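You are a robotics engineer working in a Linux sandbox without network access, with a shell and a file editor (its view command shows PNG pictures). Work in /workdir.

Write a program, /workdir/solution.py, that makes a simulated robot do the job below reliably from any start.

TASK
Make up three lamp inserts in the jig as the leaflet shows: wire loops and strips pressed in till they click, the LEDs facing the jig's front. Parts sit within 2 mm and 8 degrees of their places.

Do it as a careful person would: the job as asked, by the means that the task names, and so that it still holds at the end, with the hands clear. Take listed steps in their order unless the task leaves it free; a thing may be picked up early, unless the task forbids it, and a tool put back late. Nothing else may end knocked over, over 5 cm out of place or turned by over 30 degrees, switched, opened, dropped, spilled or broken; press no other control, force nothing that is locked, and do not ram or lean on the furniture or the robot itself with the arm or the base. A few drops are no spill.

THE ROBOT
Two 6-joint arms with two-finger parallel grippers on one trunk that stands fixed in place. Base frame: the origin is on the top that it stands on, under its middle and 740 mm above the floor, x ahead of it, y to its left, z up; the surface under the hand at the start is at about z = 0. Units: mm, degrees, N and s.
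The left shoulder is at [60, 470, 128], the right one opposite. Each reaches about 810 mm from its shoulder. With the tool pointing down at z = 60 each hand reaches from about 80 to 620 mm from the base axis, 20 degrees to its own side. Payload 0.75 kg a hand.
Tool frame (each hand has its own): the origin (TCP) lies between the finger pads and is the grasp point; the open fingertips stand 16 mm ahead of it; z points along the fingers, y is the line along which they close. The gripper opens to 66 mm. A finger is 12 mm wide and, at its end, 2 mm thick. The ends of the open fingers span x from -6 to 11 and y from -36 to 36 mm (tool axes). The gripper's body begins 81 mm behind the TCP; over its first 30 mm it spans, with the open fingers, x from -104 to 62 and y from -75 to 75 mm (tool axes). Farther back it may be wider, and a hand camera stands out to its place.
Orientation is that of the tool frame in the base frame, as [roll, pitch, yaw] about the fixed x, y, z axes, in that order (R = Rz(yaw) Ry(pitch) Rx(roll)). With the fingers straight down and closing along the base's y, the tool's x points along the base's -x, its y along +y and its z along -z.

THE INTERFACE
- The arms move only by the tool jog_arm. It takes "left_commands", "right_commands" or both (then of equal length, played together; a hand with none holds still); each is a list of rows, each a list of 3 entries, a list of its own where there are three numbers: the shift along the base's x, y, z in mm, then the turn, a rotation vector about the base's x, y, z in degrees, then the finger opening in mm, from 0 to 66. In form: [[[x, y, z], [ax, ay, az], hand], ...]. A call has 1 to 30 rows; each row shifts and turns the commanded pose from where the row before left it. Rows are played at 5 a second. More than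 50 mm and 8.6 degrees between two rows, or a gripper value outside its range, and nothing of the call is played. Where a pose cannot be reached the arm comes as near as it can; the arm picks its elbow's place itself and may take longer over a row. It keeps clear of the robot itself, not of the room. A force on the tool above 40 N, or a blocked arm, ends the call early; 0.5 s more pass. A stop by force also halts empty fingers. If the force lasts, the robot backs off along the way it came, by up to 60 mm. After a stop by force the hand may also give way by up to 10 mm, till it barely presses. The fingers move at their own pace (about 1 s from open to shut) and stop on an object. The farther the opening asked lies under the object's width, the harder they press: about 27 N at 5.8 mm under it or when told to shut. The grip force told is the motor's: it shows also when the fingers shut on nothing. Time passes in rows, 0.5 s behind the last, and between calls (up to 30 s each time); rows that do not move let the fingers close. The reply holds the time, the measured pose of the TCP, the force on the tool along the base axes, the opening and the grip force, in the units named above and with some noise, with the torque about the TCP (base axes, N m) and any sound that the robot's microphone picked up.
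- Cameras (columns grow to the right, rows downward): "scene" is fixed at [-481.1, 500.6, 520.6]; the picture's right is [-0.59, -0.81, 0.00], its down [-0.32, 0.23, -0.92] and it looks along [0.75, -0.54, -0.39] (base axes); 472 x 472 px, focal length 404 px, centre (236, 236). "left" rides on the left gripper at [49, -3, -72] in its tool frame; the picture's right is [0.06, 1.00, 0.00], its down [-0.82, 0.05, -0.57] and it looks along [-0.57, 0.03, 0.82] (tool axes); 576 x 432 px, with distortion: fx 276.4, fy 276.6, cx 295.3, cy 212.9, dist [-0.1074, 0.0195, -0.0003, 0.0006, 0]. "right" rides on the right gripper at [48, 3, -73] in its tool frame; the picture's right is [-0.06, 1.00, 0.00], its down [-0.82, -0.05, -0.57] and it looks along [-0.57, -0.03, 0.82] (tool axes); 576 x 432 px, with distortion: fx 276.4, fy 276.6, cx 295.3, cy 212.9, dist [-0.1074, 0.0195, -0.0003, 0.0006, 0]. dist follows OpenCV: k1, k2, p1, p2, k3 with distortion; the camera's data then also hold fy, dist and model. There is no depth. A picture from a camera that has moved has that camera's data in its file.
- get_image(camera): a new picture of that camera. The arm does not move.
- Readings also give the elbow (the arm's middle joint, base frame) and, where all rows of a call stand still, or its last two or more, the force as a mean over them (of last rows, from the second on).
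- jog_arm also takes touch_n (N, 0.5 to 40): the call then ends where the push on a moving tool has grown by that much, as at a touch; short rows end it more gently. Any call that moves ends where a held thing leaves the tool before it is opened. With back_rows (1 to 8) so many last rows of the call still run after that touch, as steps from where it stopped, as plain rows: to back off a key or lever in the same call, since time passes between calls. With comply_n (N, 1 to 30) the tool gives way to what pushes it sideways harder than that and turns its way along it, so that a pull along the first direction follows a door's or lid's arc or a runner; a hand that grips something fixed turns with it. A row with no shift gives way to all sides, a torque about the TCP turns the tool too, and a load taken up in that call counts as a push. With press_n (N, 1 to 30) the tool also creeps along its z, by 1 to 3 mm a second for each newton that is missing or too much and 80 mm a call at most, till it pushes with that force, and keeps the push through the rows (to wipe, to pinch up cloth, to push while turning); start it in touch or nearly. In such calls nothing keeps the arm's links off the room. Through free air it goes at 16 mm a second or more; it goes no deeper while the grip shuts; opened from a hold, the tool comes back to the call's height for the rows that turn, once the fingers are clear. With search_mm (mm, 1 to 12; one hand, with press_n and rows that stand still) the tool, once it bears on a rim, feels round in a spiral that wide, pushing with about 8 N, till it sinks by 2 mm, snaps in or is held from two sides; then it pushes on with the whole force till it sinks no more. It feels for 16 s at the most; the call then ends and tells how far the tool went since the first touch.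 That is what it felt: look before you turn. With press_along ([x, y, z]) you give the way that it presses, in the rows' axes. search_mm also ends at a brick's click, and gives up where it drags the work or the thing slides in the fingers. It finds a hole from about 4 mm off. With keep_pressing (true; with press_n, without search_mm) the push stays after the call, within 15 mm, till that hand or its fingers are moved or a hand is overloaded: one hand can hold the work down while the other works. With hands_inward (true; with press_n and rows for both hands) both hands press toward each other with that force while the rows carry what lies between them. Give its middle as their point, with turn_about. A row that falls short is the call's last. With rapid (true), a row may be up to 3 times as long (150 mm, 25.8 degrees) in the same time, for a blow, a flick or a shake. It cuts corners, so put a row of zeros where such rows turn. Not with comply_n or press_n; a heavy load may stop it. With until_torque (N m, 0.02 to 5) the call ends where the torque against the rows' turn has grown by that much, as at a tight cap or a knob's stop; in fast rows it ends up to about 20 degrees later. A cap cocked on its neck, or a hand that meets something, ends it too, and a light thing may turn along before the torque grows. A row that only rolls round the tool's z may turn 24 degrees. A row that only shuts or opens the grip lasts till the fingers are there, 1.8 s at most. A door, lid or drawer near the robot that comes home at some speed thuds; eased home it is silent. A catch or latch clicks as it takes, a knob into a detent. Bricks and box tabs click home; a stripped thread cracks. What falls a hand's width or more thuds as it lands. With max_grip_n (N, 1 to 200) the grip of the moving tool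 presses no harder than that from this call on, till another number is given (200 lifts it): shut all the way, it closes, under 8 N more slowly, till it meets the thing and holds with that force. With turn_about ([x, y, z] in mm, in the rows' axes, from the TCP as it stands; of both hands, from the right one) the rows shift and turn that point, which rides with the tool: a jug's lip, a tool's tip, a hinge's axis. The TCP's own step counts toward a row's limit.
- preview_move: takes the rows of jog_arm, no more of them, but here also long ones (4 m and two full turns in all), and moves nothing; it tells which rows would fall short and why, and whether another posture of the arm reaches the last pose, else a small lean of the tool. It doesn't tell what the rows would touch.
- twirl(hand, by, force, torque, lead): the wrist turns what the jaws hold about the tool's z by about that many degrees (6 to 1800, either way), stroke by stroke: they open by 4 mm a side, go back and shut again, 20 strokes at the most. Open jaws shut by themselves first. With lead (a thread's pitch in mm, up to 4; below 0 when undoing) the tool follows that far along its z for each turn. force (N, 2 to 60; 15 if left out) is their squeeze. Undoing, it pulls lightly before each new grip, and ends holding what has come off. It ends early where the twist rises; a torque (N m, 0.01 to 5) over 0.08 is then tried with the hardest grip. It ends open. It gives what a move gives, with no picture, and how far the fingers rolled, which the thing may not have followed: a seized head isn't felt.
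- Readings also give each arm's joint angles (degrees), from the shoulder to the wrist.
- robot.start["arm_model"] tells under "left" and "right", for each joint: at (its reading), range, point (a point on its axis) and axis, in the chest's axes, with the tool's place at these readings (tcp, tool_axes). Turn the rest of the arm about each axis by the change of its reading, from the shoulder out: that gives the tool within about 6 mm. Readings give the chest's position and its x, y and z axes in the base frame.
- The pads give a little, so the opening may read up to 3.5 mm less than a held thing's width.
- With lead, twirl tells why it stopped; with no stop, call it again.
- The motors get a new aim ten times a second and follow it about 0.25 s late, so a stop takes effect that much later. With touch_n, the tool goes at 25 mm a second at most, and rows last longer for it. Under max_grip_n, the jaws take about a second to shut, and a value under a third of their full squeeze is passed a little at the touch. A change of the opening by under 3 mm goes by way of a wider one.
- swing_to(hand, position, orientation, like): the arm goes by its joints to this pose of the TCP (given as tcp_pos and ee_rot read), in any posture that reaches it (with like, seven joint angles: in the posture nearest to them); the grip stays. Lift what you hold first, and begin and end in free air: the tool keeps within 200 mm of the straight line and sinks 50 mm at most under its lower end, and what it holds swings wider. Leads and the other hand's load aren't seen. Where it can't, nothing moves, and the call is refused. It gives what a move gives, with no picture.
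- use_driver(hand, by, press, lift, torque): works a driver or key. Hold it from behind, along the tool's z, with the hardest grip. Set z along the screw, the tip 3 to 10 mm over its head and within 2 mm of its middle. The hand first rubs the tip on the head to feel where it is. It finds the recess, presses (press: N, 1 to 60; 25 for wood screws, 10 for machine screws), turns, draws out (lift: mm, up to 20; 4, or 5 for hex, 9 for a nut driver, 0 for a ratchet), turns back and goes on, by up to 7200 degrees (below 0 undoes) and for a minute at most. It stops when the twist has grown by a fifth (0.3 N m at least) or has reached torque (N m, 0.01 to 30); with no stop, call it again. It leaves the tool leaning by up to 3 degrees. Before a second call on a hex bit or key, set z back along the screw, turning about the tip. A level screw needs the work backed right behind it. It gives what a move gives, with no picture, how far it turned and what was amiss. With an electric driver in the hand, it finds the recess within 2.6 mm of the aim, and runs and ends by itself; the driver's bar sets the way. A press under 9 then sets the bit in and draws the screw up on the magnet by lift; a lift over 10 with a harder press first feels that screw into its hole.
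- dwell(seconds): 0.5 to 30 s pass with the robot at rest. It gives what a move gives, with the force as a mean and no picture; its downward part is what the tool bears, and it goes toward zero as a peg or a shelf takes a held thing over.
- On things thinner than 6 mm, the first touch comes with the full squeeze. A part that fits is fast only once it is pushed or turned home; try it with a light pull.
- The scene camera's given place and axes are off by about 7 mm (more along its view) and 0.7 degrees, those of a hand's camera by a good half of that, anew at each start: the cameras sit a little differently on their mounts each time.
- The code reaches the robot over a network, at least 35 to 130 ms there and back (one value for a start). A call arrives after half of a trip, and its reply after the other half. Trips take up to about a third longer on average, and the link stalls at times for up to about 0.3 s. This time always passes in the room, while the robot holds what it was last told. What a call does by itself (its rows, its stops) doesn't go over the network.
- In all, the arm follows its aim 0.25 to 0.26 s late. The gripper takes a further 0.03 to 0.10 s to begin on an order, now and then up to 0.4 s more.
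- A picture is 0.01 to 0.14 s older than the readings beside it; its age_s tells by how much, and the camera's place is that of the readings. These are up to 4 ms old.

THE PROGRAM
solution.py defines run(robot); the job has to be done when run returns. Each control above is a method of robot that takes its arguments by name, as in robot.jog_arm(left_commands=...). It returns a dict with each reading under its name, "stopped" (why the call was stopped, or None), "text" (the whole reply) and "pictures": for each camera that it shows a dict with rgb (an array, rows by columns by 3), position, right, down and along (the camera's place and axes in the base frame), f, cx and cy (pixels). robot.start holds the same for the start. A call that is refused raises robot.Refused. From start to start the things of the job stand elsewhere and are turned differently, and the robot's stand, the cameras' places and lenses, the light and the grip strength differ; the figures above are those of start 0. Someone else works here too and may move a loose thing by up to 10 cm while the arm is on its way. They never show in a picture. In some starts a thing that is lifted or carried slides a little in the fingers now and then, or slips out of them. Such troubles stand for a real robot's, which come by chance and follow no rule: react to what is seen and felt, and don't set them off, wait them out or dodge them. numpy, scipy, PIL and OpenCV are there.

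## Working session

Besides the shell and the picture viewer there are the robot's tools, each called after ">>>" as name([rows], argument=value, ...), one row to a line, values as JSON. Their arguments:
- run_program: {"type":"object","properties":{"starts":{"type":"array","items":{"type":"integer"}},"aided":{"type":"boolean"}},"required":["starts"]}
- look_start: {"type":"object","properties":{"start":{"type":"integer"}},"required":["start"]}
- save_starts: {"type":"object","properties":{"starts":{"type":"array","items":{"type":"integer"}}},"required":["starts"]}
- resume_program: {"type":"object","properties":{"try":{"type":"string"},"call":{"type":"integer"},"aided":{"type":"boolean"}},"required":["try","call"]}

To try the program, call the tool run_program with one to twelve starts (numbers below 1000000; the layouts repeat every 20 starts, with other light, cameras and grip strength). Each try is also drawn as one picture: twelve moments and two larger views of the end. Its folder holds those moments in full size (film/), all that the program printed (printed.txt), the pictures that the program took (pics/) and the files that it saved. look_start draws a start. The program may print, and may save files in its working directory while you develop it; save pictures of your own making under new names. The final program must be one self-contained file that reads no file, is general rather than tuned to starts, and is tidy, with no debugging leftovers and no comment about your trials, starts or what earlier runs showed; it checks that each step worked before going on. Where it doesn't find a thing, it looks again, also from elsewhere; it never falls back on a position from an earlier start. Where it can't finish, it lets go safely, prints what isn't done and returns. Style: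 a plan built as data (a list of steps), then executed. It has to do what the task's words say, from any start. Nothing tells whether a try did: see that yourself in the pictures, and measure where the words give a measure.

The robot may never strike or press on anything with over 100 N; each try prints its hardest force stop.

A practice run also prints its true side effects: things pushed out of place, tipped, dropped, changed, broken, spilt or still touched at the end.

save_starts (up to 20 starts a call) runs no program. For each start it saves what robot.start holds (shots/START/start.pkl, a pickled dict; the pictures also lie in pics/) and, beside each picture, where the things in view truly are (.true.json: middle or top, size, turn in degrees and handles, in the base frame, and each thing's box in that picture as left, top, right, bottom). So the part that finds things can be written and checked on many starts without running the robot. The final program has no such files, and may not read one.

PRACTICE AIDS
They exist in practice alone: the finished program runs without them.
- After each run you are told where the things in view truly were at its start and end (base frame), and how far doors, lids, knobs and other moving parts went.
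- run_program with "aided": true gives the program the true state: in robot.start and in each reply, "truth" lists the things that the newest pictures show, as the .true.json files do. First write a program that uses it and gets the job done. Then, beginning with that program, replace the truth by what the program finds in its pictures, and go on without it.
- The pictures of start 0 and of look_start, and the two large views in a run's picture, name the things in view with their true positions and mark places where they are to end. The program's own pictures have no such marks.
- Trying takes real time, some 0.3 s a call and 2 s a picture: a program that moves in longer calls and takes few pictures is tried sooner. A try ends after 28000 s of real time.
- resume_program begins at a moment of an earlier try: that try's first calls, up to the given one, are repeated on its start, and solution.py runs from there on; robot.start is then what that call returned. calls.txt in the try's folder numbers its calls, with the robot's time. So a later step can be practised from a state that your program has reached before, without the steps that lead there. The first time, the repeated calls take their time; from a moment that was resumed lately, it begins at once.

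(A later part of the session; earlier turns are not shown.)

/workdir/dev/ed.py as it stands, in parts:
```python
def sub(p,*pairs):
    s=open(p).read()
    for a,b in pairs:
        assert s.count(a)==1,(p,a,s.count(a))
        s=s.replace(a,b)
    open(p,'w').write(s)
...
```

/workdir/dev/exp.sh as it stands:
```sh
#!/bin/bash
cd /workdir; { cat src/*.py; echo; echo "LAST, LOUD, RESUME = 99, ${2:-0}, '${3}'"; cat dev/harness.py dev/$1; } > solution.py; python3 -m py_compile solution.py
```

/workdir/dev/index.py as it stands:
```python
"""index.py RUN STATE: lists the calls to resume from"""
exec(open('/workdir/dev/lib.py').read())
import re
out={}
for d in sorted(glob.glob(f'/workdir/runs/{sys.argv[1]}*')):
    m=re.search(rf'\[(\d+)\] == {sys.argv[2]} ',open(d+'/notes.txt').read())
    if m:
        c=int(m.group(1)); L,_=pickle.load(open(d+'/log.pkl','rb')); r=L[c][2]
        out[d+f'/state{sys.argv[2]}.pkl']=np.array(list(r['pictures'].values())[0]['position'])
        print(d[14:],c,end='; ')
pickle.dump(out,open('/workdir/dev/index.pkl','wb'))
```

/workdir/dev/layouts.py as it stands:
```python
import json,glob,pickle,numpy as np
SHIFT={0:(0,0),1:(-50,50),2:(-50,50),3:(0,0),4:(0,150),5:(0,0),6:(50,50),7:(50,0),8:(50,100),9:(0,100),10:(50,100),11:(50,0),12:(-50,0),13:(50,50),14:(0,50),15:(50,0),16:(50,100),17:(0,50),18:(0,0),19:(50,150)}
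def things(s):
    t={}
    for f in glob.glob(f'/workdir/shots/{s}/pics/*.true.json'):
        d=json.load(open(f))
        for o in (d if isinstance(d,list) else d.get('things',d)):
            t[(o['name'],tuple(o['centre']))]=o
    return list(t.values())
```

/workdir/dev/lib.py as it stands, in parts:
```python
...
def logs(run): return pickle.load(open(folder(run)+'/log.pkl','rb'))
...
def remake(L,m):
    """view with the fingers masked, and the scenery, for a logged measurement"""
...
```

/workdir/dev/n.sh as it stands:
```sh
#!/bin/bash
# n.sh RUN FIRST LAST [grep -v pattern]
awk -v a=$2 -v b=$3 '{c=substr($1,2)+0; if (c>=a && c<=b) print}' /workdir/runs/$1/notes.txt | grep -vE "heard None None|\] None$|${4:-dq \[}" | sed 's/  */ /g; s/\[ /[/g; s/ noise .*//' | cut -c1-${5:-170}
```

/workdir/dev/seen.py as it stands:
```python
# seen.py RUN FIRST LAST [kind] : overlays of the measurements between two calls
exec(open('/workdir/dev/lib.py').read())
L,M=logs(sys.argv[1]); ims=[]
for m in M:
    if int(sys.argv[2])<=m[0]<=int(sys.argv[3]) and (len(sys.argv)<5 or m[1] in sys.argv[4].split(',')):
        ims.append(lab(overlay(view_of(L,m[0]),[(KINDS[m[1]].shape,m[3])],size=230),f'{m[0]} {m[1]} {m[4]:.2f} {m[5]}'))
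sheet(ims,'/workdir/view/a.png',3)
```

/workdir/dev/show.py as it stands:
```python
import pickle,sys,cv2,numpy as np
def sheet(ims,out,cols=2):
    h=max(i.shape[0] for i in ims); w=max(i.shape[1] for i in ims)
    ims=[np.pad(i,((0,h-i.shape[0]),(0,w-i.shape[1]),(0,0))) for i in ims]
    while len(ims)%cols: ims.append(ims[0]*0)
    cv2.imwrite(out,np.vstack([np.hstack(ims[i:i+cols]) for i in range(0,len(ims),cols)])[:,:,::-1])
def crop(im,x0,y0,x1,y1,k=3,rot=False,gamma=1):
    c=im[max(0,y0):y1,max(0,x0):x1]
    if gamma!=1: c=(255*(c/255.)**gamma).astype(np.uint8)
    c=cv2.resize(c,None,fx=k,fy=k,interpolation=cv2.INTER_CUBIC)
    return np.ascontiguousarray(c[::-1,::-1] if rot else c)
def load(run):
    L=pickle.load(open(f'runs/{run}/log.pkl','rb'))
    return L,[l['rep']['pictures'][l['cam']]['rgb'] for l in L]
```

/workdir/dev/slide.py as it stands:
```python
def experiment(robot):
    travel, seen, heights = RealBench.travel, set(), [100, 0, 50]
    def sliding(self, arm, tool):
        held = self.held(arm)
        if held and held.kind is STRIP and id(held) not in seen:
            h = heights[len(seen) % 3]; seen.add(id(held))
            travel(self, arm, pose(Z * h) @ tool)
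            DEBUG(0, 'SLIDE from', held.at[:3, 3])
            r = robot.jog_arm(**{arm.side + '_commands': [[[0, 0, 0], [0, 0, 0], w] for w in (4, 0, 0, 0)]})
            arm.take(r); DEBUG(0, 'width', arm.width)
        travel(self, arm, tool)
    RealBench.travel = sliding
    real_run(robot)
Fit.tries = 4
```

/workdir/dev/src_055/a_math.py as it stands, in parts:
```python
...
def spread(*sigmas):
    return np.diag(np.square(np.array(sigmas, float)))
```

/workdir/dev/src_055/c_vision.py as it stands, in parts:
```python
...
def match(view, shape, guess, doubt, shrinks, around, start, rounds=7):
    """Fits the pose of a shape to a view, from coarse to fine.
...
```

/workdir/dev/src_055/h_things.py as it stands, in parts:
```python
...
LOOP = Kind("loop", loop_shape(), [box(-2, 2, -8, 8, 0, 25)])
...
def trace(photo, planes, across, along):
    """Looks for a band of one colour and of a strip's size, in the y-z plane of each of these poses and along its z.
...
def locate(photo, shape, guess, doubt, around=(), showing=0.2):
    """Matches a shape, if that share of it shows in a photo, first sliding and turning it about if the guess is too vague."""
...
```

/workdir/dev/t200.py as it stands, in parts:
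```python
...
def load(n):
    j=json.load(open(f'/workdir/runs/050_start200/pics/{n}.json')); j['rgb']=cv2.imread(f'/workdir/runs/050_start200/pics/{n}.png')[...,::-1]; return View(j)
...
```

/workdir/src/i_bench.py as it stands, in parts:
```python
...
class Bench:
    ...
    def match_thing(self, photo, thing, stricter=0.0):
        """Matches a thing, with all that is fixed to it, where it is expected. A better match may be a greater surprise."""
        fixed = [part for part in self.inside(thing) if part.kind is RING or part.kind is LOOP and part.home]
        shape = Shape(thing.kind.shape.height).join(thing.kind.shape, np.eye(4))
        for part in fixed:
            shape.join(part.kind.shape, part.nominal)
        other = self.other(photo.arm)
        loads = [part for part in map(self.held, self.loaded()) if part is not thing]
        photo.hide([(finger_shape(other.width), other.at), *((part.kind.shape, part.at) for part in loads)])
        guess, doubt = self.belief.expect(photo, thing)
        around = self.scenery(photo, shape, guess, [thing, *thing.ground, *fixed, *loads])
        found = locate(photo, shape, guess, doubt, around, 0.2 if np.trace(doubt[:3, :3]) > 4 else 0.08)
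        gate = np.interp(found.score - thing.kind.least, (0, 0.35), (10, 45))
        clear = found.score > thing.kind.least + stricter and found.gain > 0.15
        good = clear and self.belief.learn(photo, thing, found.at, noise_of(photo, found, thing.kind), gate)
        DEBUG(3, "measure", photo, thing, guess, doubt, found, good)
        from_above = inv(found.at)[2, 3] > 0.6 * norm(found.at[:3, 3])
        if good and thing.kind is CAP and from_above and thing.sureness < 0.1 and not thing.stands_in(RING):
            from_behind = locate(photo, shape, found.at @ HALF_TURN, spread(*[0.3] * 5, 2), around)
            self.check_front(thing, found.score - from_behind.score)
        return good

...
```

```bash
cd /workdir; cat > /tmp/e.py <<'EOF'
exec(open('/workdir/dev/ed.py').read())
sub('src/i_bench.py',
 ('''        found = locate(photo, shape, guess, doubt, around, 0.2 if np.trace(doubt[:3, :3]) > 4 else 0.08)
''', '''        vague = np.trace(doubt[:3, :3]) > 4 and thing.kind is not LOOP
        found = locate(photo, shape, guess, doubt, around, 0.2 if vague else 0.08)
'''),
 ('found.gain > 0.15\n', 'found.gain > 0.15 + 1.5 * stricter\n'))
EOF
python3 /tmp/e.py; dev/n.sh 056_start137 224 260 "press\|eased\|lower\|dq\|step" 200 | tail -22; dev/n.sh 057_start140 209 310 "press\|eased\|lower\|dq\|step" 200 | sed -n 22,75p; grep -n "def hand_boxes" -B2 -A14 src/e_room.py
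```

```text
[255] TROUBLE no hand can take the loop there
[255] == 9 front loop in the right ring wall 88
[255] chosen loop inf left [317.42 -0.08 0.93] 16.00 0.00
[255] TROUBLE no hand can take the loop there
[255] == 9 front loop in the right ring wall 88
[255] chosen loop inf left [317.42 -0.08 0.93] 16.00 0.00
[255] TROUBLE no hand can take the loop there
[255] == 9 front loop in the right ring wall 88
[255] chosen loop inf left [317.42 -0.08 0.93] 16.00 0.00
[255] TROUBLE no hand can take the loop there
[255] == 9 front loop in the right ring wall 88
[255] chosen loop inf left [317.42 -0.08 0.93] 16.00 0.00
[255] TROUBLE no hand can take the loop there
[255] == 9 front loop in the right ring wall 88
[255] chosen loop inf left [317.42 -0.08 0.93] 16.00 0.00
[255] TROUBLE no hand can take the loop there
[255] == 9 front loop in the right ring wall 88
[255] chosen loop inf left [317.42 -0.08 0.93] 16.00 0.00
[255] TROUBLE no hand can take the loop there
[255] == 9 front loop in the right ring wall 88
[255] chosen loop inf left [317.42 -0.08 0.93] 16.00 0.00
[255] TROUBLE no hand can take the loop there
[225] see jig True 0.82 inn [0.67 0.02 0.18 -0.02 -0.14 0.1 ] prior [3.85 4.64 4.2 0.8 0.67 0.79]
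[225] see cap True 0.71 inn [0.46 -0.2 0.08 0.22 0.07 0.1 ] prior [0.79 0.41 0.69 0.5 0.52 0.57]
[225] see loop True 0.48 inn [-0.15 -0.08 0.77 -1.52 0.09 0.08] prior [0.65 0.98 1.2 2.26 0.66 0.71]
[225] doubt True True [0.36 0.66 0.74 2.13 0.69 0.76] pinch [0.1 0.01 -0.37 -0.07 -0. 0.07]
[226] step [-0.45 -2.82 -9.21 -1.03 0.74 -0.4 ]
[227] dq [0. 1.16 0. -0.43 0.14 0.52] got [-0.03 1.23 -0.02 -0.62 0.5 0.19] bias [0.03 0.01 0.23 -0.09 -0.21 0.04]
[227] step [0.3 1.63 0.69 0.66 0.15 -0.58]
[228] dq [0. 0. 0. 0.27 -0.38 0.31] got [-0.02 -0. -0.01 0.5 -0.49 0.1 ] bias [0.03 0.01 0.23 -0.16 -0.18 0.11]
[228] settled [0.02 -0.76 0.06 0.04 0.07 -0.12] 2
[229] see loop True 0.86 inn [0.01 0.16 0.65 -0.74 -0.01 -0.05] prior [0.21 0.78 0.81 2.24 0.56 0.63]
[229] see cap True 0.67 inn [-0.16 0.52 0.24 -0.27 -0.05 -0.1 ] prior [0.36 0.4 0.61 0.42 0.41 0.44]
[230] see cap True 0.64 inn [-0.33 -0.6 -0.48 -0.06 0.02 0.02] prior [0.65 0.43 0.55 0.39 0.44 0.44]
[230] see loop True 0.60 inn [-0.14 -0.09 0.29 0.3 0.04 0.07] prior [0.62 0.74 0.86 1.88 0.63 0.7 ]
[230] doubt True True [0.3 0.58 0.63 1.84 0.61 0.7 ] pinch [0.1 0.01 -0.61 -0.07 -0.13 0.08]
[230] step [0.06 -1.15 -0.78 -0.07 0.14 -0.18]
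[231] dq [0. 0. 0. -0.28 0.21 0.36] got [0.02 0.03 -0.02 -0.9 0.32 0.71] bias [0.03 0.01 0.23 0.03 -0.21 0.01]
[231] step [-1.04 1.34 -0.05 0.6 0.39 -0.03]
[232] dq [0. 0. 0. 0.56 -0.1 -0.25] got [0.05 -0.01 -0.06 0.42 -0.31 0.2 ] bias [0.03 0.01 0.23 0.07 -0.15 -0.25]
[232] step [-0.75 -0.9 -0.81 0.11 0.27 0.39]
[233] dq [0. 0. 0. 0. 0.3 -0.3] got [-0. 0. -0.01 0.1 0.08 -0.21] bias [0.03 0.01 0.23 -0. -0.08 -0.28]
[233] step [-0.4 -0.89 -0.83 0.12 0.21 0.23]
[234] dq [0. 0. 0. -0.09 0.24 -0.11] got [-0.04 -0.06 0.02 -0.61 0.34 0.1 ] bias [0.03 0.01 0.23 0.16 -0.11 -0.46]
[234] step [-1.2 1.48 -0.63 0.64 0.43 -0. ]
[235] dq [0. 0.13 0. 0.64 -0.16 -0.32] got [0.02 0.05 0.01 1.1 -0.21 -0.9 ] bias [0.03 0.03 0.23 0.01 -0.09 -0.29]
[235] step [0.93 -1.17 -0.81 0.01 -0.03 -0.29]
[236] dq [0. 0.1 0. -0.5 0. 0.58] got [0. 0.12 -0.02 -0.71 0.17 -0.01] bias [0.03 0.02 0.23 0.08 -0.18 -0.11]
[236] step [-0.23 0.75 0.45 0.56 0.32 -0.69]
[237] dq [0. 0. 0. 0.2 -0.13 0.56] got [0. 0.09 -0.06 0.3 -0.42 0.09] bias [0.03 -0.17 0.23 0.05 -0.09 0.03]
[237] step [-0.7 -1.28 0.37 0.12 0.33 -0.38]
[238] dq [0. -0.1 0. -0.12 0.39 0.51] got [-0. -0.15 -0.01 -0.09 0.51 0.12] bias [0.03 -0.16 0.23 0.04 -0.13 0.15]
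[238] settled [0.21 0.17 -0.4 0.42 0.14 -0.4 ] 8
[239] dq [0. 0.95 0. 0. 0. 0. ] got [-0.02 0.76 0.03 0.21 -0.3 -0.3 ] bias [0.03 -0.16 0.23 0.04 -0.13 0.15]
[239] press 0 [0.1 -0.54 -3.71 0.31 0.11 -0.52] False [-1.7, -3.1, 1.4]
[240] press 0 [0.59 -0.6 -1.15 0.4 -0.09 -0.49] False [-3.6, -3.8, 1.1]
[241] heard snap None
[241] press 0 [0.61 -0.66 -0.66 0.47 -0.15 -0.44] True [-3.9, -5.2, 1.3]
[242] press 3 [0.01 -0.27 -0.17 0.6 -0.01 -0.61] True [-1.2, -2.5, 2.4]
[243] eased [0.09 0.4 -0.32 0.79 -0.06 -0.7 ] True [0.0, -1.6, -0.6]
[246] see ring True 0.79 inn [0.14 -0.23 -0.27 0.37 -0.05 -0.2 ] prior [0.61 0.64 0.67 0.26 0.3 0.37]
[246] see cap True 0.73 inn [-0.45 1.09 1.14 0.21 -0.4 0.93] prior [0.49 0.52 0.68 1.05 1.05 2.03]
[247] see ring True 0.63 inn [-1.72 -1.03 -0.02 0.07 0.01 -0.08] prior [0.64 0.43 0.58 0.21 0.28 0.33]
[247] see cap True 0.70 inn [-0.12 -0.7 -0.03 0.46 0.1 -0.36] prior [0.57 0.46 0.57 0.57 0.59 0.63]
[247] seated True True [-0.4 0.04 -0.12 0.21 -0.42 2.09]
[247] == 9 front loop in the right ring wall 77
[248] vantage 280.00 65.00 0.91 0.00 0.00 25.00 [30.] [43.39 -16.74 116.33 0. 80.4 -1.61]
[250] see jig False 0.00 inn [0. 0. 0. 0. 0. 0.] prior [3.76 2.59 2.98 0.44 0.47 0.48]
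[250] see jig False 0.00 inn [0. 0. 0. 0. 0. 0.] prior [5.31 3.94 4.5 0.64 0.66 0.66]
[250] see loop rack True 0.63 inn [0.18 0.63 1.2 0.11 -0.1 0.03] prior [2.71 2.65 1.59 0.45 0.47 0.52]
[250] see loop True 0.93 inn [-1.17 -0.97 0.23 -3.07 0.19 -2.79] prior [2.03 2.03 2.17 6. 10. 10. ]
[250] chosen loop 0.00 right [281.64 -279.23 11.97] 1.90 0.00
[252] see loop rack True 0.78 inn [-0.23 -0.35 -0.55 0.06 0.1 -0.07] prior [2.02 2.5 1.64 0.52 0.41 0.6 ]
[252] see loop True 0.90 inn [1.71 1.37 -8.53 2.76 3.25 0.17] prior [0.78 1.33 1.99 3.84 2.18 2.33]
[253] settled [0.51 0.16 0.44 -0.02 -0.2 -0.13] 0
[254] see loop rack True 0.79 inn [0.06 0.34 -0.18 0.18 0.12 -0.03] prior [0.48 0.56 0.6 0.26 0.23 0.29]
46-
47-
48:def hand_boxes(opening):
49-    half = opening / 2
50-    return [box(-24, 24, -40, 40, -130, -100), box(-28, 28, -75, 75, -102, -78), box(-106, -24, -26, 26, -142, -78),
51-            box(24, 64, -14, 14, -100, -60), box(-22, 30, -half - 24, half + 24, -78, -45),
52-            box(-17, 20, -half - 18, half + 18, -45, -22), box(-12, 15, -half - 12, half + 12, -22, -4),
53-            box(-6, 10, -half - 6, half + 6, -4, 8)]
54-
55-
56-ARM_BOXES = {1: [box(-22, 22, -24, 24, 110, 270), box(-22, 88, -50, 50, 262, 326)],
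57-             2: [box(-24, 24, -50, 50, -25, 60), box(-16, 16, -24, 24, 60, 150), box(-19, 19, -42, 42, 150, 200)],
58-             3: [box(-22, 22, -38, 38, -100, 20)],
59-             4: [box(-36, 24, -32, 32, 0, 70)]}
60-ROBOT_BOXES = np.concatenate(
61-    [[box(-48, 48, -48, 48, 0, 70)], placed(pose((0, 0, 95), turn(Y * -18.5)), box(-30, 30, -30, 30, -40, 900))]
62-    + [placed(flat(x, y, 0, yaw), [box(-113, 113, -47, 47, 0, 80), box(-68, 68, -30, 30, 0, 90), box(-48, 48, -25, 25, 0, 175)])
```

```bash
cd /workdir; python3 dev/seen.py 057_start140 240 310 loop; python3 - <<'EOF'
import cv2
a=cv2.imread('/workdir/runs/057_start140/film.png'); b=cv2.imread('/workdir/view/a.png')
print(a.shape,b.shape)
import numpy as np
a=a[600:]; b=b[:700]; w=max(a.shape[1],b.shape[1])
cv2.imwrite('/workdir/view/a.png',np.vstack([np.pad(x,((0,0),(0,w-x.shape[1]),(0,0))) for x in (a,b)]))
EOF
```

```text
(1000, 1280, 3) (1610, 1380, 3)
```

View /workdir/view/a.png

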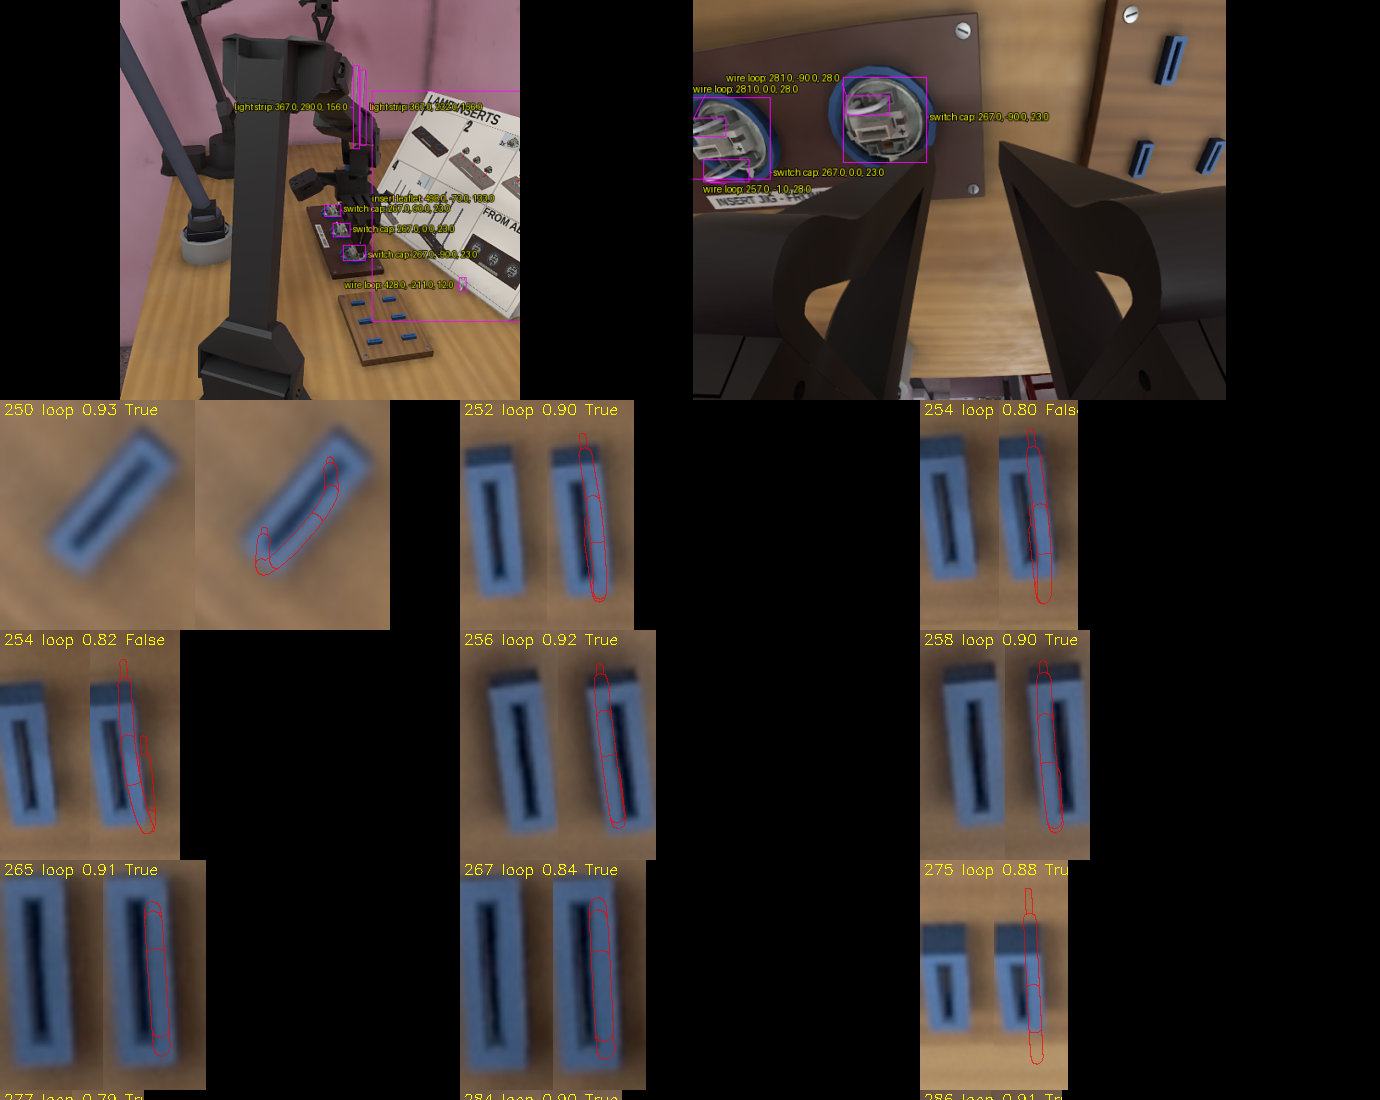

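```bash
cd /workdir; cat > /tmp/t.py <<'EOF'
exec(open('/workdir/dev/lib.py').read())
def again(L,m):
    v,around=remake(L,m)
    return match(v,LOOP.shape,m[3],spread(*[0.01]*6),(1.0,),around,m[3],1)
L,M=logs('057_start140')
print([(m[0],m[5],round(again(L,m).gain,2)) for m in M if m[1]=='loop' and m[0]>=250])
rows=[]
for d in sorted(glob.glob('/workdir/runs/03[68]_*')):
    L,M=pickle.load(open(d+'/log.pkl','rb'))
    for m in M:
        if m[1]=='loop' and m[5] and 5<m[8]<40: rows.append(again(L,m).gain)
print(len(rows),np.percentile(rows,[0,1,5,25,50]))
EOF
timeout 500 python3 /tmp/t.py
```

```text
[(250, True, 0.11), (252, True, 0.42), (254, False, 0.02), (254, False, -0.09), (256, True, 0.66), (258, True, 0.65), (265, True, 0.4), (267, True, 0.27), (275, True, 0.26), (277, True, 0.28), (284, True, 0.29), (286, True, 0.4), (292, True, 0.44), (294, True, 0.21), (300, False, 0.08), (300, False, 0.05), (302, False, -0.07), (304, False, -0.07), (306, False, -0.28), (308, False, 0.13), (308, False, 0.22)]
288 [0.7  0.73 0.81 0.87 0.9 ]
```

```bash
cd /workdir; sed -i 's/^SPAN, AT_LIFT = .*/SPAN, AT_LIFT = (0.1, 1.0), 1.0/' dev/drop3.py; dev/exp.sh drop3.py 0 auto
```

```text
(no output)
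```

>>> resume_program(try="038_start143", call=209)

```text
start 143: the program ran to its end; ended at 369 s after 56 calls; force stops 0; side effects: none; picture: runs/059_start143/film.png
truly, at the start (base frame, mm): switch cap middle [165.0, 75.0, 11.0], turned -120.0 degrees; switch cap middle [156.0, 170.0, 11.0], turned 171.0 degrees; switch cap middle [182.0, 258.0, 11.0], turned -70.0 degrees; wire loop middle [239.0, -229.0, 24.0], turned -90.0 degrees; wire loop middle [239.0, -274.0, 24.0], turned -90.0 degrees; light strip middle [367.0, 348.0, 156.0], turned 180.0 degrees; wire loop middle [239.0, -319.0, 24.0], turned -90.0 degrees; wire loop middle [291.0, -229.0, 24.0], turned -90.0 degrees; light strip middle [367.0, 290.0, 156.0], turned 180.0 degrees; wire loop middle [291.0, -274.0, 24.0], turned -90.0 degrees; wire loop middle [291.0, -321.0, 24.0], turned -90.0 degrees; light strip middle [367.0, 232.0, 156.0], turned 180.0 degrees; led stick middle [357.0, -532.0, 44.0], turned -90.0 degrees; battery middle [313.0, -532.0, 35.0], turned -90.0 degrees; white knob middle [220.0, -510.0, 8.0], turned -90.0 degrees; insert leaflet middle [462.0, -135.0, 133.0], turned -82.0 degrees
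truly, at the end (base frame, mm): switch cap middle [267.0, -90.0, 23.0], turned -179.0 degrees; switch cap middle [267.0, -1.0, 23.0], turned -179.0 degrees; switch cap middle [267.0, 90.0, 23.0], turned 179.0 degrees; wire loop middle [281.0, 0.0, 28.0], turned 2.0 degrees; wire loop middle [257.0, 90.0, 28.0], turned 0.0 degrees; light strip middle [367.0, 348.0, 156.0], turned 180.0 degrees; wire loop middle [281.0, 89.0, 28.0], turned 1.0 degrees; wire loop middle [257.0, -91.0, 28.0], turned 1.0 degrees; light strip middle [367.0, 290.0, 156.0], turned 180.0 degrees; wire loop middle [281.0, -90.0, 28.0], turned 2.0 degrees; wire loop middle [257.0, -1.0, 28.0], turned 1.0 degrees; light strip middle [367.0, 232.0, 156.0], turned 180.0 degrees; insert leaflet middle [462.0, -135.0, 133.0], turned -82.0 degrees; white knob middle [220.0, -510.0, 8.0], turned -90.0 degrees
/workdir/runs/038_start143/state8.pkl
[217] DROP from [ 290.21 -276.14   23.91] jig [268.65   0.7 ] rack [ 265.13 -274.14]
back loop in the right ring: dropped for practice
calls 265 pics 16 wall 135 cpu 10
```

>>> resume_program(try="038_start144", call=208)

```text
start 144: the program ran to its end; ended at 392 s after 69 calls; force stops 0; side effects: none; picture: runs/060_start144/film.png
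truly, at the start (base frame, mm): switch cap middle [346.0, 219.0, 11.0], turned 146.0 degrees; switch cap middle [241.0, 549.0, 11.0], turned 97.0 degrees; switch cap middle [140.0, 122.0, 11.0], turned -55.0 degrees; wire loop middle [239.0, -79.0, 24.0], turned -90.0 degrees; wire loop middle [239.0, -124.0, 24.0], turned -90.0 degrees; light strip middle [367.0, 498.0, 156.0], turned 180.0 degrees; wire loop middle [239.0, -169.0, 24.0], turned -90.0 degrees; wire loop middle [291.0, -79.0, 24.0], turned -90.0 degrees; light strip middle [367.0, 440.0, 156.0], turned 180.0 degrees; wire loop middle [291.0, -124.0, 24.0], turned -90.0 degrees; wire loop middle [291.0, -171.0, 24.0], turned -90.0 degrees; light strip middle [367.0, 382.0, 156.0], turned 180.0 degrees; insert leaflet middle [518.0, 5.0, 133.0], turned -98.0 degrees; led stick middle [357.0, -382.0, 44.0], turned -90.0 degrees; battery middle [313.0, -382.0, 35.0], turned -90.0 degrees; white knob middle [220.0, -360.0, 8.0], turned -90.0 degrees
truly, at the end (base frame, mm): switch cap middle [266.0, 239.0, 23.0], turned 180.0 degrees; switch cap middle [266.0, 149.0, 23.0], turned -179.0 degrees; switch cap middle [267.0, 60.0, 23.0], turned 179.0 degrees; wire loop middle [281.0, 239.0, 28.0], turned 0.0 degrees; wire loop middle [281.0, 150.0, 28.0], turned 1.0 degrees; light strip middle [367.0, 498.0, 156.0], turned 180.0 degrees; wire loop middle [257.0, 60.0, 28.0], turned 0.0 degrees; wire loop middle [257.0, 239.0, 28.0], turned -1.0 degrees; light strip middle [367.0, 440.0, 156.0], turned 180.0 degrees; wire loop middle [257.0, 149.0, 28.0], turned 1.0 degrees; wire loop middle [281.0, 60.0, 28.0], turned -1.0 degrees; light strip middle [367.0, 382.0, 156.0], turned 180.0 degrees;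 insert leaflet middle [518.0, 5.0, 133.0], turned -98.0 degrees
/workdir/runs/038_start144/state8.pkl
[215] DROP from [ 239.06 -172.05   24.63] jig [270.17 148.58] rack [ 265.35 -125.95]
back loop in the right ring: dropped for practice
calls 277 pics 19 wall 163 cpu 15
```

```bash
cd /workdir; cp -r src dev/src_060; python3 dev/index.py 038 10; dev/exp.sh slide.py 0 auto
```

```text
038_start137 274; 038_start140 248; 038_start141 337; 038_start143 266; 038_start144 268; 038_start145 269; 038_start146 334; 038_start147 262; 038_start148 262; 038_start150 280; 038_start151 277; 038_start153 252; 
```

>>> resume_program(try="038_start140", call=248)

```text
start 140: the program ran to its end; ended at 928 s after 426 calls; force stops 0; side effects: none; picture: runs/061_start140/film.png
truly, at the start (base frame, mm): switch cap middle [193.0, 202.0, 11.0], turned -19.0 degrees; switch cap middle [97.0, 8.0, 11.0], turned 22.0 degrees; switch cap middle [232.0, 391.0, 11.0], turned -173.0 degrees; wire loop middle [239.0, -229.0, 24.0], turned -90.0 degrees; wire loop middle [239.0, -274.0, 24.0], turned -90.0 degrees; light strip middle [367.0, 348.0, 156.0], turned 180.0 degrees; wire loop middle [239.0, -319.0, 24.0], turned -90.0 degrees; wire loop middle [291.0, -229.0, 24.0], turned -90.0 degrees; light strip middle [367.0, 290.0, 156.0], turned 180.0 degrees; wire loop middle [291.0, -274.0, 24.0], turned -90.0 degrees; wire loop middle [291.0, -321.0, 24.0], turned -90.0 degrees; light strip middle [367.0, 232.0, 156.0], turned 180.0 degrees; insert leaflet middle [498.0, -73.0, 133.0], turned -74.0 degrees; led stick middle [357.0, -532.0, 44.0], turned -90.0 degrees; battery middle [313.0, -532.0, 35.0], turned -90.0 degrees; white knob middle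 [220.0, -510.0, 8.0], turned -90.0 degrees
truly, at the end (base frame, mm): switch cap middle [266.0, -90.0, 23.0], turned 180.0 degrees; switch cap middle [267.0, 0.0, 23.0], turned -178.0 degrees; switch cap middle [267.0, 90.0, 23.0], turned -179.0 degrees; wire loop middle [281.0, 0.0, 28.0], turned 3.0 degrees; light strip middle [269.0, -90.0, 169.0], turned 179.0 degrees; wire loop middle [281.0, 90.0, 28.0], turned 1.0 degrees; wire loop middle [257.0, -90.0, 28.0], turned 0.0 degrees; light strip middle [269.0, 0.0, 169.0], turned 179.0 degrees; wire loop middle [281.0, -90.0, 28.0], turned 2.0 degrees; wire loop middle [257.0, 0.0, 28.0], turned 2.0 degrees; light strip middle [265.0, 292.0, 8.0], turned -180.0 degrees; led stick middle [357.0, -532.0, 44.0], turned -90.0 degrees; battery middle [313.0, -532.0, 35.0], turned -90.0 degrees; led stick middle [357.0, -580.0, 44.0], turned -90.0 degrees; battery middle [313.0, -580.0, 35.0], turned -90.0 degrees; led stick middle [357.0, -628.0, 44.0], turned -90.0 degrees
/workdir/runs/038_start140/state10.pkl
[262] SLIDE from [263.63 -36.56 160.28]
[263] width 0.80
strip in the right ring: the strip isn't seen well in the hand
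[333] SLIDE from [264.42  51.63  54.83]
[334] width 0.80
strip in the middle ring: something is in the left hand's way
[452] SLIDE from [266.52 141.24 103.57]
[453] width 0.80
strip in the left ring: the strip isn't seen well in the hand
strip in the left ring: the right arm can't go straight on
putting back: the left arm has no free way
strip in the left ring: the right arm has no free way
strip in the left ring: the fingers didn't get hold of the strip
Not done: strip in the left ring
calls 674 pics 126 wall 1108 cpu 106
```

```bash
cd /workdir; dev/n.sh 061_start140 452 680 "press\|eased\|lower\|dq\|step\|see jig\|settled" 190 | head -150
```

```text
[452] SLIDE from [266.52 141.24 103.57]
[453] heard thud None
[453] width 0.80
[455] see strip True 0.72 inn [0.83 2.71 2.36 1.19 -1.16 0.01] prior [0.67 2.8 1.2 2.5 0.64 0.64]
[455] see jig True 0.68 inn [-1.32 -1.52 1.94 -0.29 0.03 -0.24] prior [2.58 1.69 2.65 0.37 0.49 0.47]
[455] see cap False 0.00 inn [0. 0. 0. 0. 0. 0.] prior [0.62 1.04 0.75 0.73 0.79 1.18]
[455] see cap False 0.00 inn [0. 0. 0. 0. 0. 0.] prior [3.1 2.42 3.04 3.11 3.14 6.13]
[456] see jig True 0.74 inn [1.99 -0.97 -0.62 0.14 0.12 -0.29] prior [1.36 1.51 1.62 0.36 0.3 0.32]
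[456] see cap True 0.70 inn [1.13 0.54 1.37 -0.09 0.32 0.08] prior [0.65 0.43 0.66 0.74 0.74 1.17]
[456] see strip True 0.64 inn [1.69 -7.45 3.68 -4.85 0.46 0.76] prior [0.79 2.41 1.51 2.05 0.48 0.71]
[456] doubt True True [0.99 0.76 1.5 0.81 0.64 0.87] pinch [0.5 -0.05 -1.27 0.38 3.93 -0.81]
[458] step [0.92 13.83 -24.18 3.45 1.61 1.04]
[459] dq [1.27 1.88 0. 4.62 -1.08 -3.43] got [0.68 1.68 -0.13 4.3 -1.01 -3.9 ] bias [0.5 0.8 1.3 0.7 -0.6 -0.41]
[459] step [3.34 3.08 -3.27 -0.41 -0.72 1.23]
[460] dq [0. 0. 0. 0.32 -1.33 -0.29] got [-0.26 -0.16 -0.11 -0.02 -1.22 -0.41] bias [0.5 0.8 1.3 0.7 -0.6 -0.37]
[460] step [1.12 2.42 -2.38 -1.04 -0.5 0.5 ]
[461] dq [0. 0. 0. 0.64 -0.73 -0.37] got [-0.04 -0.07 -0.01 0.01 -0.37 -0.29] bias [0.5 0.8 1.3 0.7 -0.6 -0.4]
[461] step [0.46 2. -2.13 -1.24 -0.58 0.17]
[462] dq [0. 0. 0. 0.7 -0.49 -0.24] got [-0.23 -0.1 -0.01 0.31 -0.6 -0.69] bias [0.5 0.8 1.3 0.7 -0.57 -0.26]
[462] settled [1.06 1.42 -1.16 -1.71 -0.76 -0.07] 4
[463] see strip True 0.46 inn [-0.37 -0.37 -1.45 -0.06 0.61 0.07] prior [0.21 1.24 1.25 1.05 0.25 0.62]
[463] see cap True 0.71 inn [0.86 -2.68 -0.18 0.06 0.16 0.34] prior [1.27 1.11 1.5 0.51 0.62 0.65]
[464] see cap True 0.66 inn [0.57 0.96 0.54 0.14 -0.16 0.04] prior [0.53 0.32 0.5 0.45 0.45 0.51]
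[464] see strip False 0.08 inn [-0.11 1.05 0. 1.74 -0.02 0.01] prior [0.57 1.11 1.41 1.03 0.45 0.69]
[464] doubt True True [0.41 1.1 1.37 1.09 0.54 0.78] pinch [0.67 -0.06 -1.64 0.35 4.15 -0.69]
[464] step [0.08 2.06 -2.82 -1.82 -0.47 0.14]
[465] dq [0. 0. 1.01 -2.09 0. 2.66] got [-0.08 -0.24 0.71 -1.9 -0.22 1.8 ] bias [0.5 0.8 1.3 0.64 -0.47 -0.01]
[465] step [-0.73 1.3 -2.86 -1.41 -0.04 -0.5 ]
[466] dq [0. 0.25 0. 0.66 0. 0.19] got [-0.08 0.17 -0.11 0.7 0.21 0.31] bias [0.5 0.8 1.3 0.63 -0.56 -0.04]
[466] step [0.58 1.43 -1.64 -1.65 0.46 0.38]
[467] dq [0. 0. 0. 0.26 -0.51 -0.68] got [-0.11 0.04 -0.14 0.3 -0.42 -0.72] bias [0.5 0.8 1.3 0.62 -0.59 -0.03]
[467] step [0.5 1.23 -0.81 -2. 0.17 0.11]
[468] dq [0.96 0.53 0. 0.32 1.68 0. ] got [0.7 0.44 0.02 0.11 1.53 0.1 ] bias [0.5 0.8 1.3 0.68 -0.55 -0.06]
[468] step [1. 0.97 -0.66 -1.32 -0.52 0.54]
[469] dq [0. 0. 0. 0. -0.4 -0.15] got [0. 0.03 -0.03 -0.2 -0.3 -0.19] bias [0.5 0.8 1.3 0.7 -0.58 -0.05]
[469] step [-0.03 0.74 -0.25 -1.43 -0.69 0.11]
[470] dq [0. 0. 0. 0.37 0. 0.33] got [0. -0.01 0. 0.1 -0.1 0.21] bias [0.5 0.8 1.3 0.7 -0.52 -0.01]
[470] step [-0.45 0.41 0.06 -1.55 -0.41 0.21]
[471] dq [0. 0. 0. 0.2 0. -0.19] got [-0.02 -0. -0.03 0.39 -0.01 -0.3 ] bias [0.5 0.8 1.3 0.64 -0.52 0.02]
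[471] step [0.24 0.09 0.48 -1.71 -0.48 0.37]
[472] dq [0. 0. 0. 0. 0. 0.22] got [0.02 -0.02 0.02 0.01 -0.09 0. ] bias [0.5 0.8 1.3 0.64 -0.45 0.09]
[472] settled [-0.11 -0.27 0.7 -1.79 -0.44 0.3 ] 8
[473] dq [0. 0.87 0. 0. 0. 0. ] got [-0.29 0.46 -0.04 -0.71 -0. 0.2 ] bias [0.5 0.8 1.3 0.64 -0.45 0.09]
[473] press 0 [0.61 2.02 -8.7 -1.37 -0.51 0.16] False [-1.0, -4.9, 12.4]
[474] press 0 [0.81 2.37 -7.41 -1.4 -0.49 0.31] False [-0.3, -4.2, 10.5]
[475] press 0 [0.63 2.41 -6.09 -1.55 -0.24 0.44] False [-0.5, -4.5, 11.2]
[476] press 0 [1. 2.55 -4.5 -1.67 -0.09 0.71] False [-0.2, -3.7, 9.9]
[477] press 0 [0.63 1.93 -1.41 -2.13 -0.24 0.41] False [-0.8, -3.3, 7.6]
[478] press 0 [0.43 -0.2 4.15 -3. -0.25 0.47] False [0.1, -3.9, 6.1]
[479] eased [0.74 -4.8 9.87 -4.35 0.03 0.71] False [-0.6, -3.5, 5.7]
[480] see strip True 0.44 inn [-0.39 0.91 1.06 0.37 0.37 0.14] prior [0.27 2.53 1.61 2.25 0.3 0.64]
[480] see cap True 0.70 inn [-0.07 -0.99 0.93 0.31 0.41 0.01] prior [1.25 1.16 1.35 0.47 0.55 0.56]
[481] see cap True 0.66 inn [0.74 0.65 1.27 -0.29 -0.04 -0.06] prior [0.52 0.32 0.48 0.32 0.33 0.36]
[481] see strip False 0.26 inn [-0.3 2.91 0.18 4.03 0.06 -0.03] prior [0.52 2.26 1.67 2.04 0.43 0.7 ]
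[481] doubt True True [0.32 2.25 1.64 2.05 0.41 0.72] pinch [0.79 -0.05 -1.88 0.31 4.24 -0.53]
[483] step [-2.35 -5.82 6.42 -1.26 -0.36 -0.59]
[484] dq [0. 0. 0. -1.41 1.9 1.17] got [0.25 0.02 0.1 -2. 1.8 1.6 ] bias [0.34 0.52 0.65 -0.01 0.23 0.23]
[484] step [-2.82 -1.11 -0.19 0.9 -0.41 -0.57]
[485] dq [0. 0.24 0. 0.33 0.83 0.18] got [0.03 0.59 -0.01 0.7 0.51 0.11] bias [0.34 0.42 0.65 -0.12 0.33 0.25]
[485] step [-0.11 -1.62 3.78 0.55 -0.56 0.29]
[486] dq [0. -0.32 0. -0.32 0.39 0.13] got [0.02 -0.02 -0.01 -0.21 0.5 -0.01] bias [0.34 0.33 0.65 -0.15 0.29 0.29]
[486] settled [0.76 -0.34 2. 1.05 -0.78 0.41] 3
[487] see strip True 0.50 inn [-0.67 0.87 0.45 -0.91 0.66 -0.01] prior [0.21 2.41 1.65 2.19 0.25 0.63]
[487] see cap True 0.48 inn [-0.18 -0.42 0.26 0.26 -0.03 0.17] prior [0.67 0.65 0.67 0.34 0.35 0.37]
[488] see cap True 0.65 inn [1.02 0.39 1.27 -0.26 -0.21 0.13] prior [0.51 0.31 0.48 0.28 0.31 0.32]
[488] see strip False 0.37 inn [-0.2 -0.41 0.74 -0.24 0.05 0.2 ] prior [0.53 2.06 1.72 1.91 0.41 0.7 ]
[488] doubt True True [0.34 2.05 1.69 1.92 0.39 0.71] pinch [0.72 -0.04 -1.84 0.24 4.47 -0.26]
[488] step [0.56 -0.36 1.49 0.88 -0.45 0.52]
[489] dq [0. -0.16 0. -0.16 0. 0.13] got [0.12 -0.11 0.06 -0.89 -0.19 0.49] bias [0.22 0.31 0.65 0.07 0.38 0.18]
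[489] step [-2.34 -0.25 0.14 1.18 -0.3 -0.19]
[490] dq [0. 0. 0. 0.59 0.42 -0.32] got [0.03 -0.01 0.04 0.68 0.39 0. ] bias [0.22 0.31 0.65 0.04 0.39 0.09]
[490] settled [-0.31 -0.53 0.35 1.14 -0.14 0.54] 2
[491] vantage 195.00 25.37 29.91 40.00 0.00 25.00 [30.] [88.63 22.76 92.88 -45.15 50.72 83.96]
[494] see strip True 0.39 inn [-0.57 0.11 0.28 -0.95 0.62 0.13] prior [0.27 3.03 1.93 2.76 0.29 0.66]
[494] see jig True 0.69 inn [1.16 -0.94 0.65 -0.25 -0.13 0.02] prior [1.53 0.87 1.43 0.27 0.37 0.34]
[494] see cap True 0.75 inn [-0.07 -0.66 -0.41 0.25 0.08 -0.03] prior [0.47 0.61 0.49 0.57 0.6 1.05]
[495] see jig True 0.71 inn [0.36 2.8 -0.26 0.26 -0.01 0.03] prior [1.09 1.52 1.43 0.29 0.26 0.28]
[495] see cap True 0.79 inn [0.57 0.58 0.59 0.22 -0.16 -0.46] prior [0.58 0.39 0.57 0.49 0.47 0.71]
[495] see strip True 0.48 inn [0.83 -7.49 -1.65 -2.73 0.12 0.09] prior [0.62 2.32 2.01 2.21 0.38 0.69]
[495] doubt True True [0.73 0.82 1.08 1.18 0.46 0.85] pinch [3.09 -0.06 -3.95 0.21 8.36 -0.07]
[496] step [-1.22 0.05 -8.69 0.73 0.49 -0.43]
[497] dq [0. 1.43 0. -0.35 0.46 0.75] got [-0.03 1.46 -0.03 -1.12 0.47 1.2 ] bias [0.09 0.1 0.48 0.31 0.22 -0.01]
[497] step [-1.56 0.88 -1.26 0.61 0.01 -0.59]
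[498] dq [0. 0. 0. 0.82 0. -0.19] got [0.04 0.06 0.01 0.9 -0.08 0.1 ] bias [0.09 0.1 0.48 0.29 0.28 -0.21]
[498] settled [-0.51 -0.51 0.81 0.1 0.44 0.08] 2
[499] see strip True 0.66 inn [-1.44 -1.3 0.04 -1.5 0.6 -0.1 ] prior [0.19 1.27 1.09 1.37 0.24 0.65]
[499] see cap True 0.76 inn [0.51 -1.25 -0.14 -0.26 0.06 0.43] prior [1.08 0.91 1.14 0.45 0.44 0.58]
[500] see cap True 0.79 inn [0.7 -0.21 0.16 0.14 -0.12 -0.18] prior [0.52 0.38 0.49 0.42 0.39 0.52]
[500] see strip False 0.63 inn [-0.03 -0.27 0.32 -0.21 0.01 -0.07] prior [0.55 1.2 1.14 1.28 0.38 0.66]
[500] doubt True True [0.37 1.16 1.12 1.33 0.44 0.76] pinch [3.01 0.01 -4.13 0.23 9.38 0.66]
[500] step [-1.81 -1.08 -0.4 -0.81 1.21 0.38]
[501] dq [0. 0.32 0. -0.39 0.53 -0.77] got [-0.03 0.19 -0.03 -0.01 0.38 -1.2 ] bias [0.09 0.14 0.48 0.17 0.33 -0.08]
[501] step [0.65 -0.28 -0.18 -0.6 -0.12 0.18]
[502] dq [0. 0. 0. -0.22 0. 0.25] got [0. 0.04 -0.01 -0.1 0.19 -0.1 ] bias [0.09 0.14 0.48 0.14 0.23 0.14]
[502] step [1.01 0.21 -0.61 -0.42 -0.32 0.17]
[503] dq [0. 0. 0. -0.14 -0.2 0.28] got [0.01 -0.02 0.03 -0.2 -0.16 0.58] bias [0.09 0.14 0.48 0.16 0.22 0.05]
[503] settled [-0.32 -0.04 -0.5 -0.46 0.17 0.11] 3
[504] dq [0. 1.04 0. 0. 0. 0. ] got [0.03 0.97 0.01 -0.18 -0.11 0.01] bias [0.09 0.14 0.48 0.16 0.22 0.05]
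[504] press 0 [-0.48 -0.66 -4.9 -0.77 -0.18 -0.1 ] False [-1.1, 0.2, 2.1]
[505] press 0 [-0.32 -1.37 -1.25 -1.12 0.01 0.13] False [-1.3, 1.0, 4.1]
[506] press 0 [-0.88 -0.83 -1.08 -0.86 -0.27 -0.11] False [-2.1, 1.0, 4.3]
[507] press 3 [1.2 -0.22 -0.37 -1.04 0.35 0.99] False [-1.2, 0.4, 7.1]
[508] press 3 [2.26 -0.15 0.96 -1.34 0.65 1.36] False [-1.6, -1.0, 6.2]
[509] press 3 [2.44 0.28 1.96 -1.56 0.7 1.44] False [-1.4, -1.9, 7.1]
[510] press 3 [3.1 0.21 3.69 -2. 0.82 1.53] False [-2.5, -0.5, 7.1]
[511] press 3 [3.46 0.11 5.62 -2.53 0.86 1.45] False [-3.2, -1.4, 6.0]
[512] eased [3.61 -0.3 6.52 -2.77 1.16 1.67] False [1.4, -1.7, 1.8]
[513] see strip True 0.66 inn [-0.99 -0.59 1. -1.52 0.7 0.27] prior [0.25 2.53 1.48 2.37 0.28 0.63]
[513] see cap True 0.72 inn [0.27 -0.29 0.49 0.24 0.21 0.13] prior [1.22 1.07 1.3 0.45 0.46 0.53]
[514] see cap True 0.74 inn [1.33 -0.28 -0.59 0.15 0.07 -0.15] prior [0.52 0.38 0.49 0.33 0.33 0.39]
[514] see strip False 0.47 inn [0.23 -1.34 -3.1 -0.37 0.01 -0.14] prior [0.51 2.24 1.51 2.1 0.41 0.68]
[514] doubt True True [0.3 2.22 1.49 2.12 0.39 0.71] pinch [2.67 0.05 -4.3 0.21 10.31 1.2 ]
[515] step [4.12 -3.43 -4.56 -4.39 1.33 2.07]
[516] dq [0.57 1.81 0. -3.58 1.49 1.55] got [0.7 1.7 -0.08 -3. 1.23 0.99] bias [0.05 0.09 0.38 0.02 0.27 -0.05]
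[516] step [-1.02 -1.46 -0.22 -3.2 -0.61 0.24]
[517] dq [0. 0.34 0. -0.45 0.71 0.48] got [-0. 0.32 0.02 -0.9 0.78 0.6 ] bias [0.05 0.1 0.38 0.15 0.25 -0.09]
[517] settled [-0.6 0.66 -1.15 -2.42 -0.87 0.22] 2
[518] see strip True 0.51 inn [-0.1 2.24 -0.29 1.16 0.2 0.05] prior [0.19 2.37 1.52 2.25 0.23 0.62]
[518] see cap True 0.80 inn [0.06 -0.48 0.26 -0.05 -0.11 0.08] prior [0.5 0.58 0.57 0.32 0.33 0.37]
[519] see cap True 0.77 inn [1.05 -0.11 -0.31 0.07 -0.02 -0.1 ] prior [0.53 0.39 0.49 0.32 0.32 0.37]
[519] see strip False 0.71 inn [0.27 -5.8 -1.61 -4.95 -0.15 0.03] prior [0.57 1.99 1.59 1.92 0.4 0.68]
[519] doubt True True [0.38 1.96 1.56 1.94 0.38 0.71] pinch [2.58 0.04 -4.11 0.2 9.81 1.22]
[519] step [-0.73 1.5 -1.62 -1.87 -0.78 0.21]
[520] dq [0. 0. 1.01 -1.84 0.55 2.42] got [0.02 0.06 0.85 -1.78 0.46 2.22] bias [0.05 0.1 0.43 0.13 0.28 -0.03]
[520] step [-0.86 0.3 -0.36 -1.35 -0.23 -0.15]
[521] dq [0. 0. 0. 0.29 0. -0.3 ] got [-0.02 -0.04 0.18 0.1 0.04 0.09] bias [0.05 0.1 0.24 0.19 0.28 -0.26]
[521] settled [0.22 -0.44 0.37 -1.46 -0.21 0. ] 2
[522] dq [0. 0.92 0. 0. 0. 0. ] got [0.03 0.99 -0.04 -0.22 -0.02 -0.2 ] bias [0.05 0.1 0.24 0.19 0.28 -0.26]
[522] press 0 [0.22 0.22 -4.45 -1.66 -0.77 -0.27] False [-1.7, 0.9, 2.4]
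[523] press 0 [0.33 0.12 -2.22 -1.75 -0.7 -0.17] False [-2.8, 3.0, 2.8]
[524] press 0 [0.67 0.37 -0.12 -1.79 -0.89 -0.13] False [-1.0, 2.1, 1.7]
[525] press 0 [0.81 0.66 0.26 -1.72 -0.84 0.02] False [-0.7, 2.7, 2.8]
[526] press 3 [1.54 -2.6 6.27 -2.98 -0.46 0.53] False [-1.2, 0.6, 4.3]
[527] eased [2.84 -2.78 6.3 -3.18 -0.42 1.02] False [0.0, -1.6, 0.6]
[528] see strip False 0.47 inn [-2.09 -18.63 11.69 -13.85 0.5 -0.04] prior [0.26 2.96 1.82 2.77 0.29 0.64]
[528] see strip False 0.51 inn [-1.1 2.99 20.79 5.47 1.21 0.87] prior [0.68 7.38 3.52 6.61 0.67 0.88]
[528] see cap True 0.66 inn [0. -0.24 0.27 0.08 0.16 0.19] prior [1.22 1.02 1.3 0.38 0.4 0.43]
[529] see cap True 0.75 inn [0.75 -0.13 -0.77 0.05 0.1 0. ] prior [0.52 0.39 0.49 0.29 0.29 0.33]
[529] see strip False 0.50 inn [0.32 -1.32 -6.16 -1.05 0.03 -0.11] prior [0.56 3.01 1.86 2.77 0.46 0.71]
[529] see strip False 0.37 inn [-6.67 13.76 1.25 -3.06 0.65 -0.69] prior [2.62 7.92 4.5 6.63 0.85 1.05]
[529] doubt False True [0.36 2.99 1.84 2.78 0.42 0.72] pinch [2.58 0.04 -4.14 0.2 9.8 1.22]
[530] vantage 160.00 28.37 15.19 50.00 0.00 12.00 [27.67] [89.87 34.5 76.5 -54.45 65.36 97.45]
[533] see strip True 0.68 inn [-1.46 -12.07 -2.19 -8.1 0.7 -1.88] prior [0.33 3.72 2.08 3.42 0.35 0.68]
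[533] see jig True 0.60 inn [1.22 -0.29 0.34 -0.03 -0.23 -0.01] prior [1.58 0.88 1.52 0.28 0.39 0.34]
[533] see cap True 0.85 inn [-0.09 -1.01 0.14 0.14 0.08 0.14] prior [0.47 0.62 0.46 0.56 0.59 1.04]
[534] see jig True 0.62 inn [2. -2.43 -0.25 -0.03 0.12 -0.48] prior [1.17 1.4 1.4 0.31 0.28 0.28]
[534] see cap True 0.71 inn [0.69 0.33 1.08 -0.28 -0.44 -0.16] prior [0.59 0.4 0.56 0.53 0.53 0.82]
[534] see strip True 0.64 inn [-0.02 0.5 1.48 1.62 0.08 0.08] prior [0.65 2.49 2.09 2.42 0.42 0.65]
[534] doubt True True [0.72 0.61 0.89 1.19 0.5 0.8 ] pinch [0.37 0.12 -7.48 0.33 17.19 2.4 ]
[535] step [-1.02 1.55 -9.86 0.78 0.66 0.14]
```

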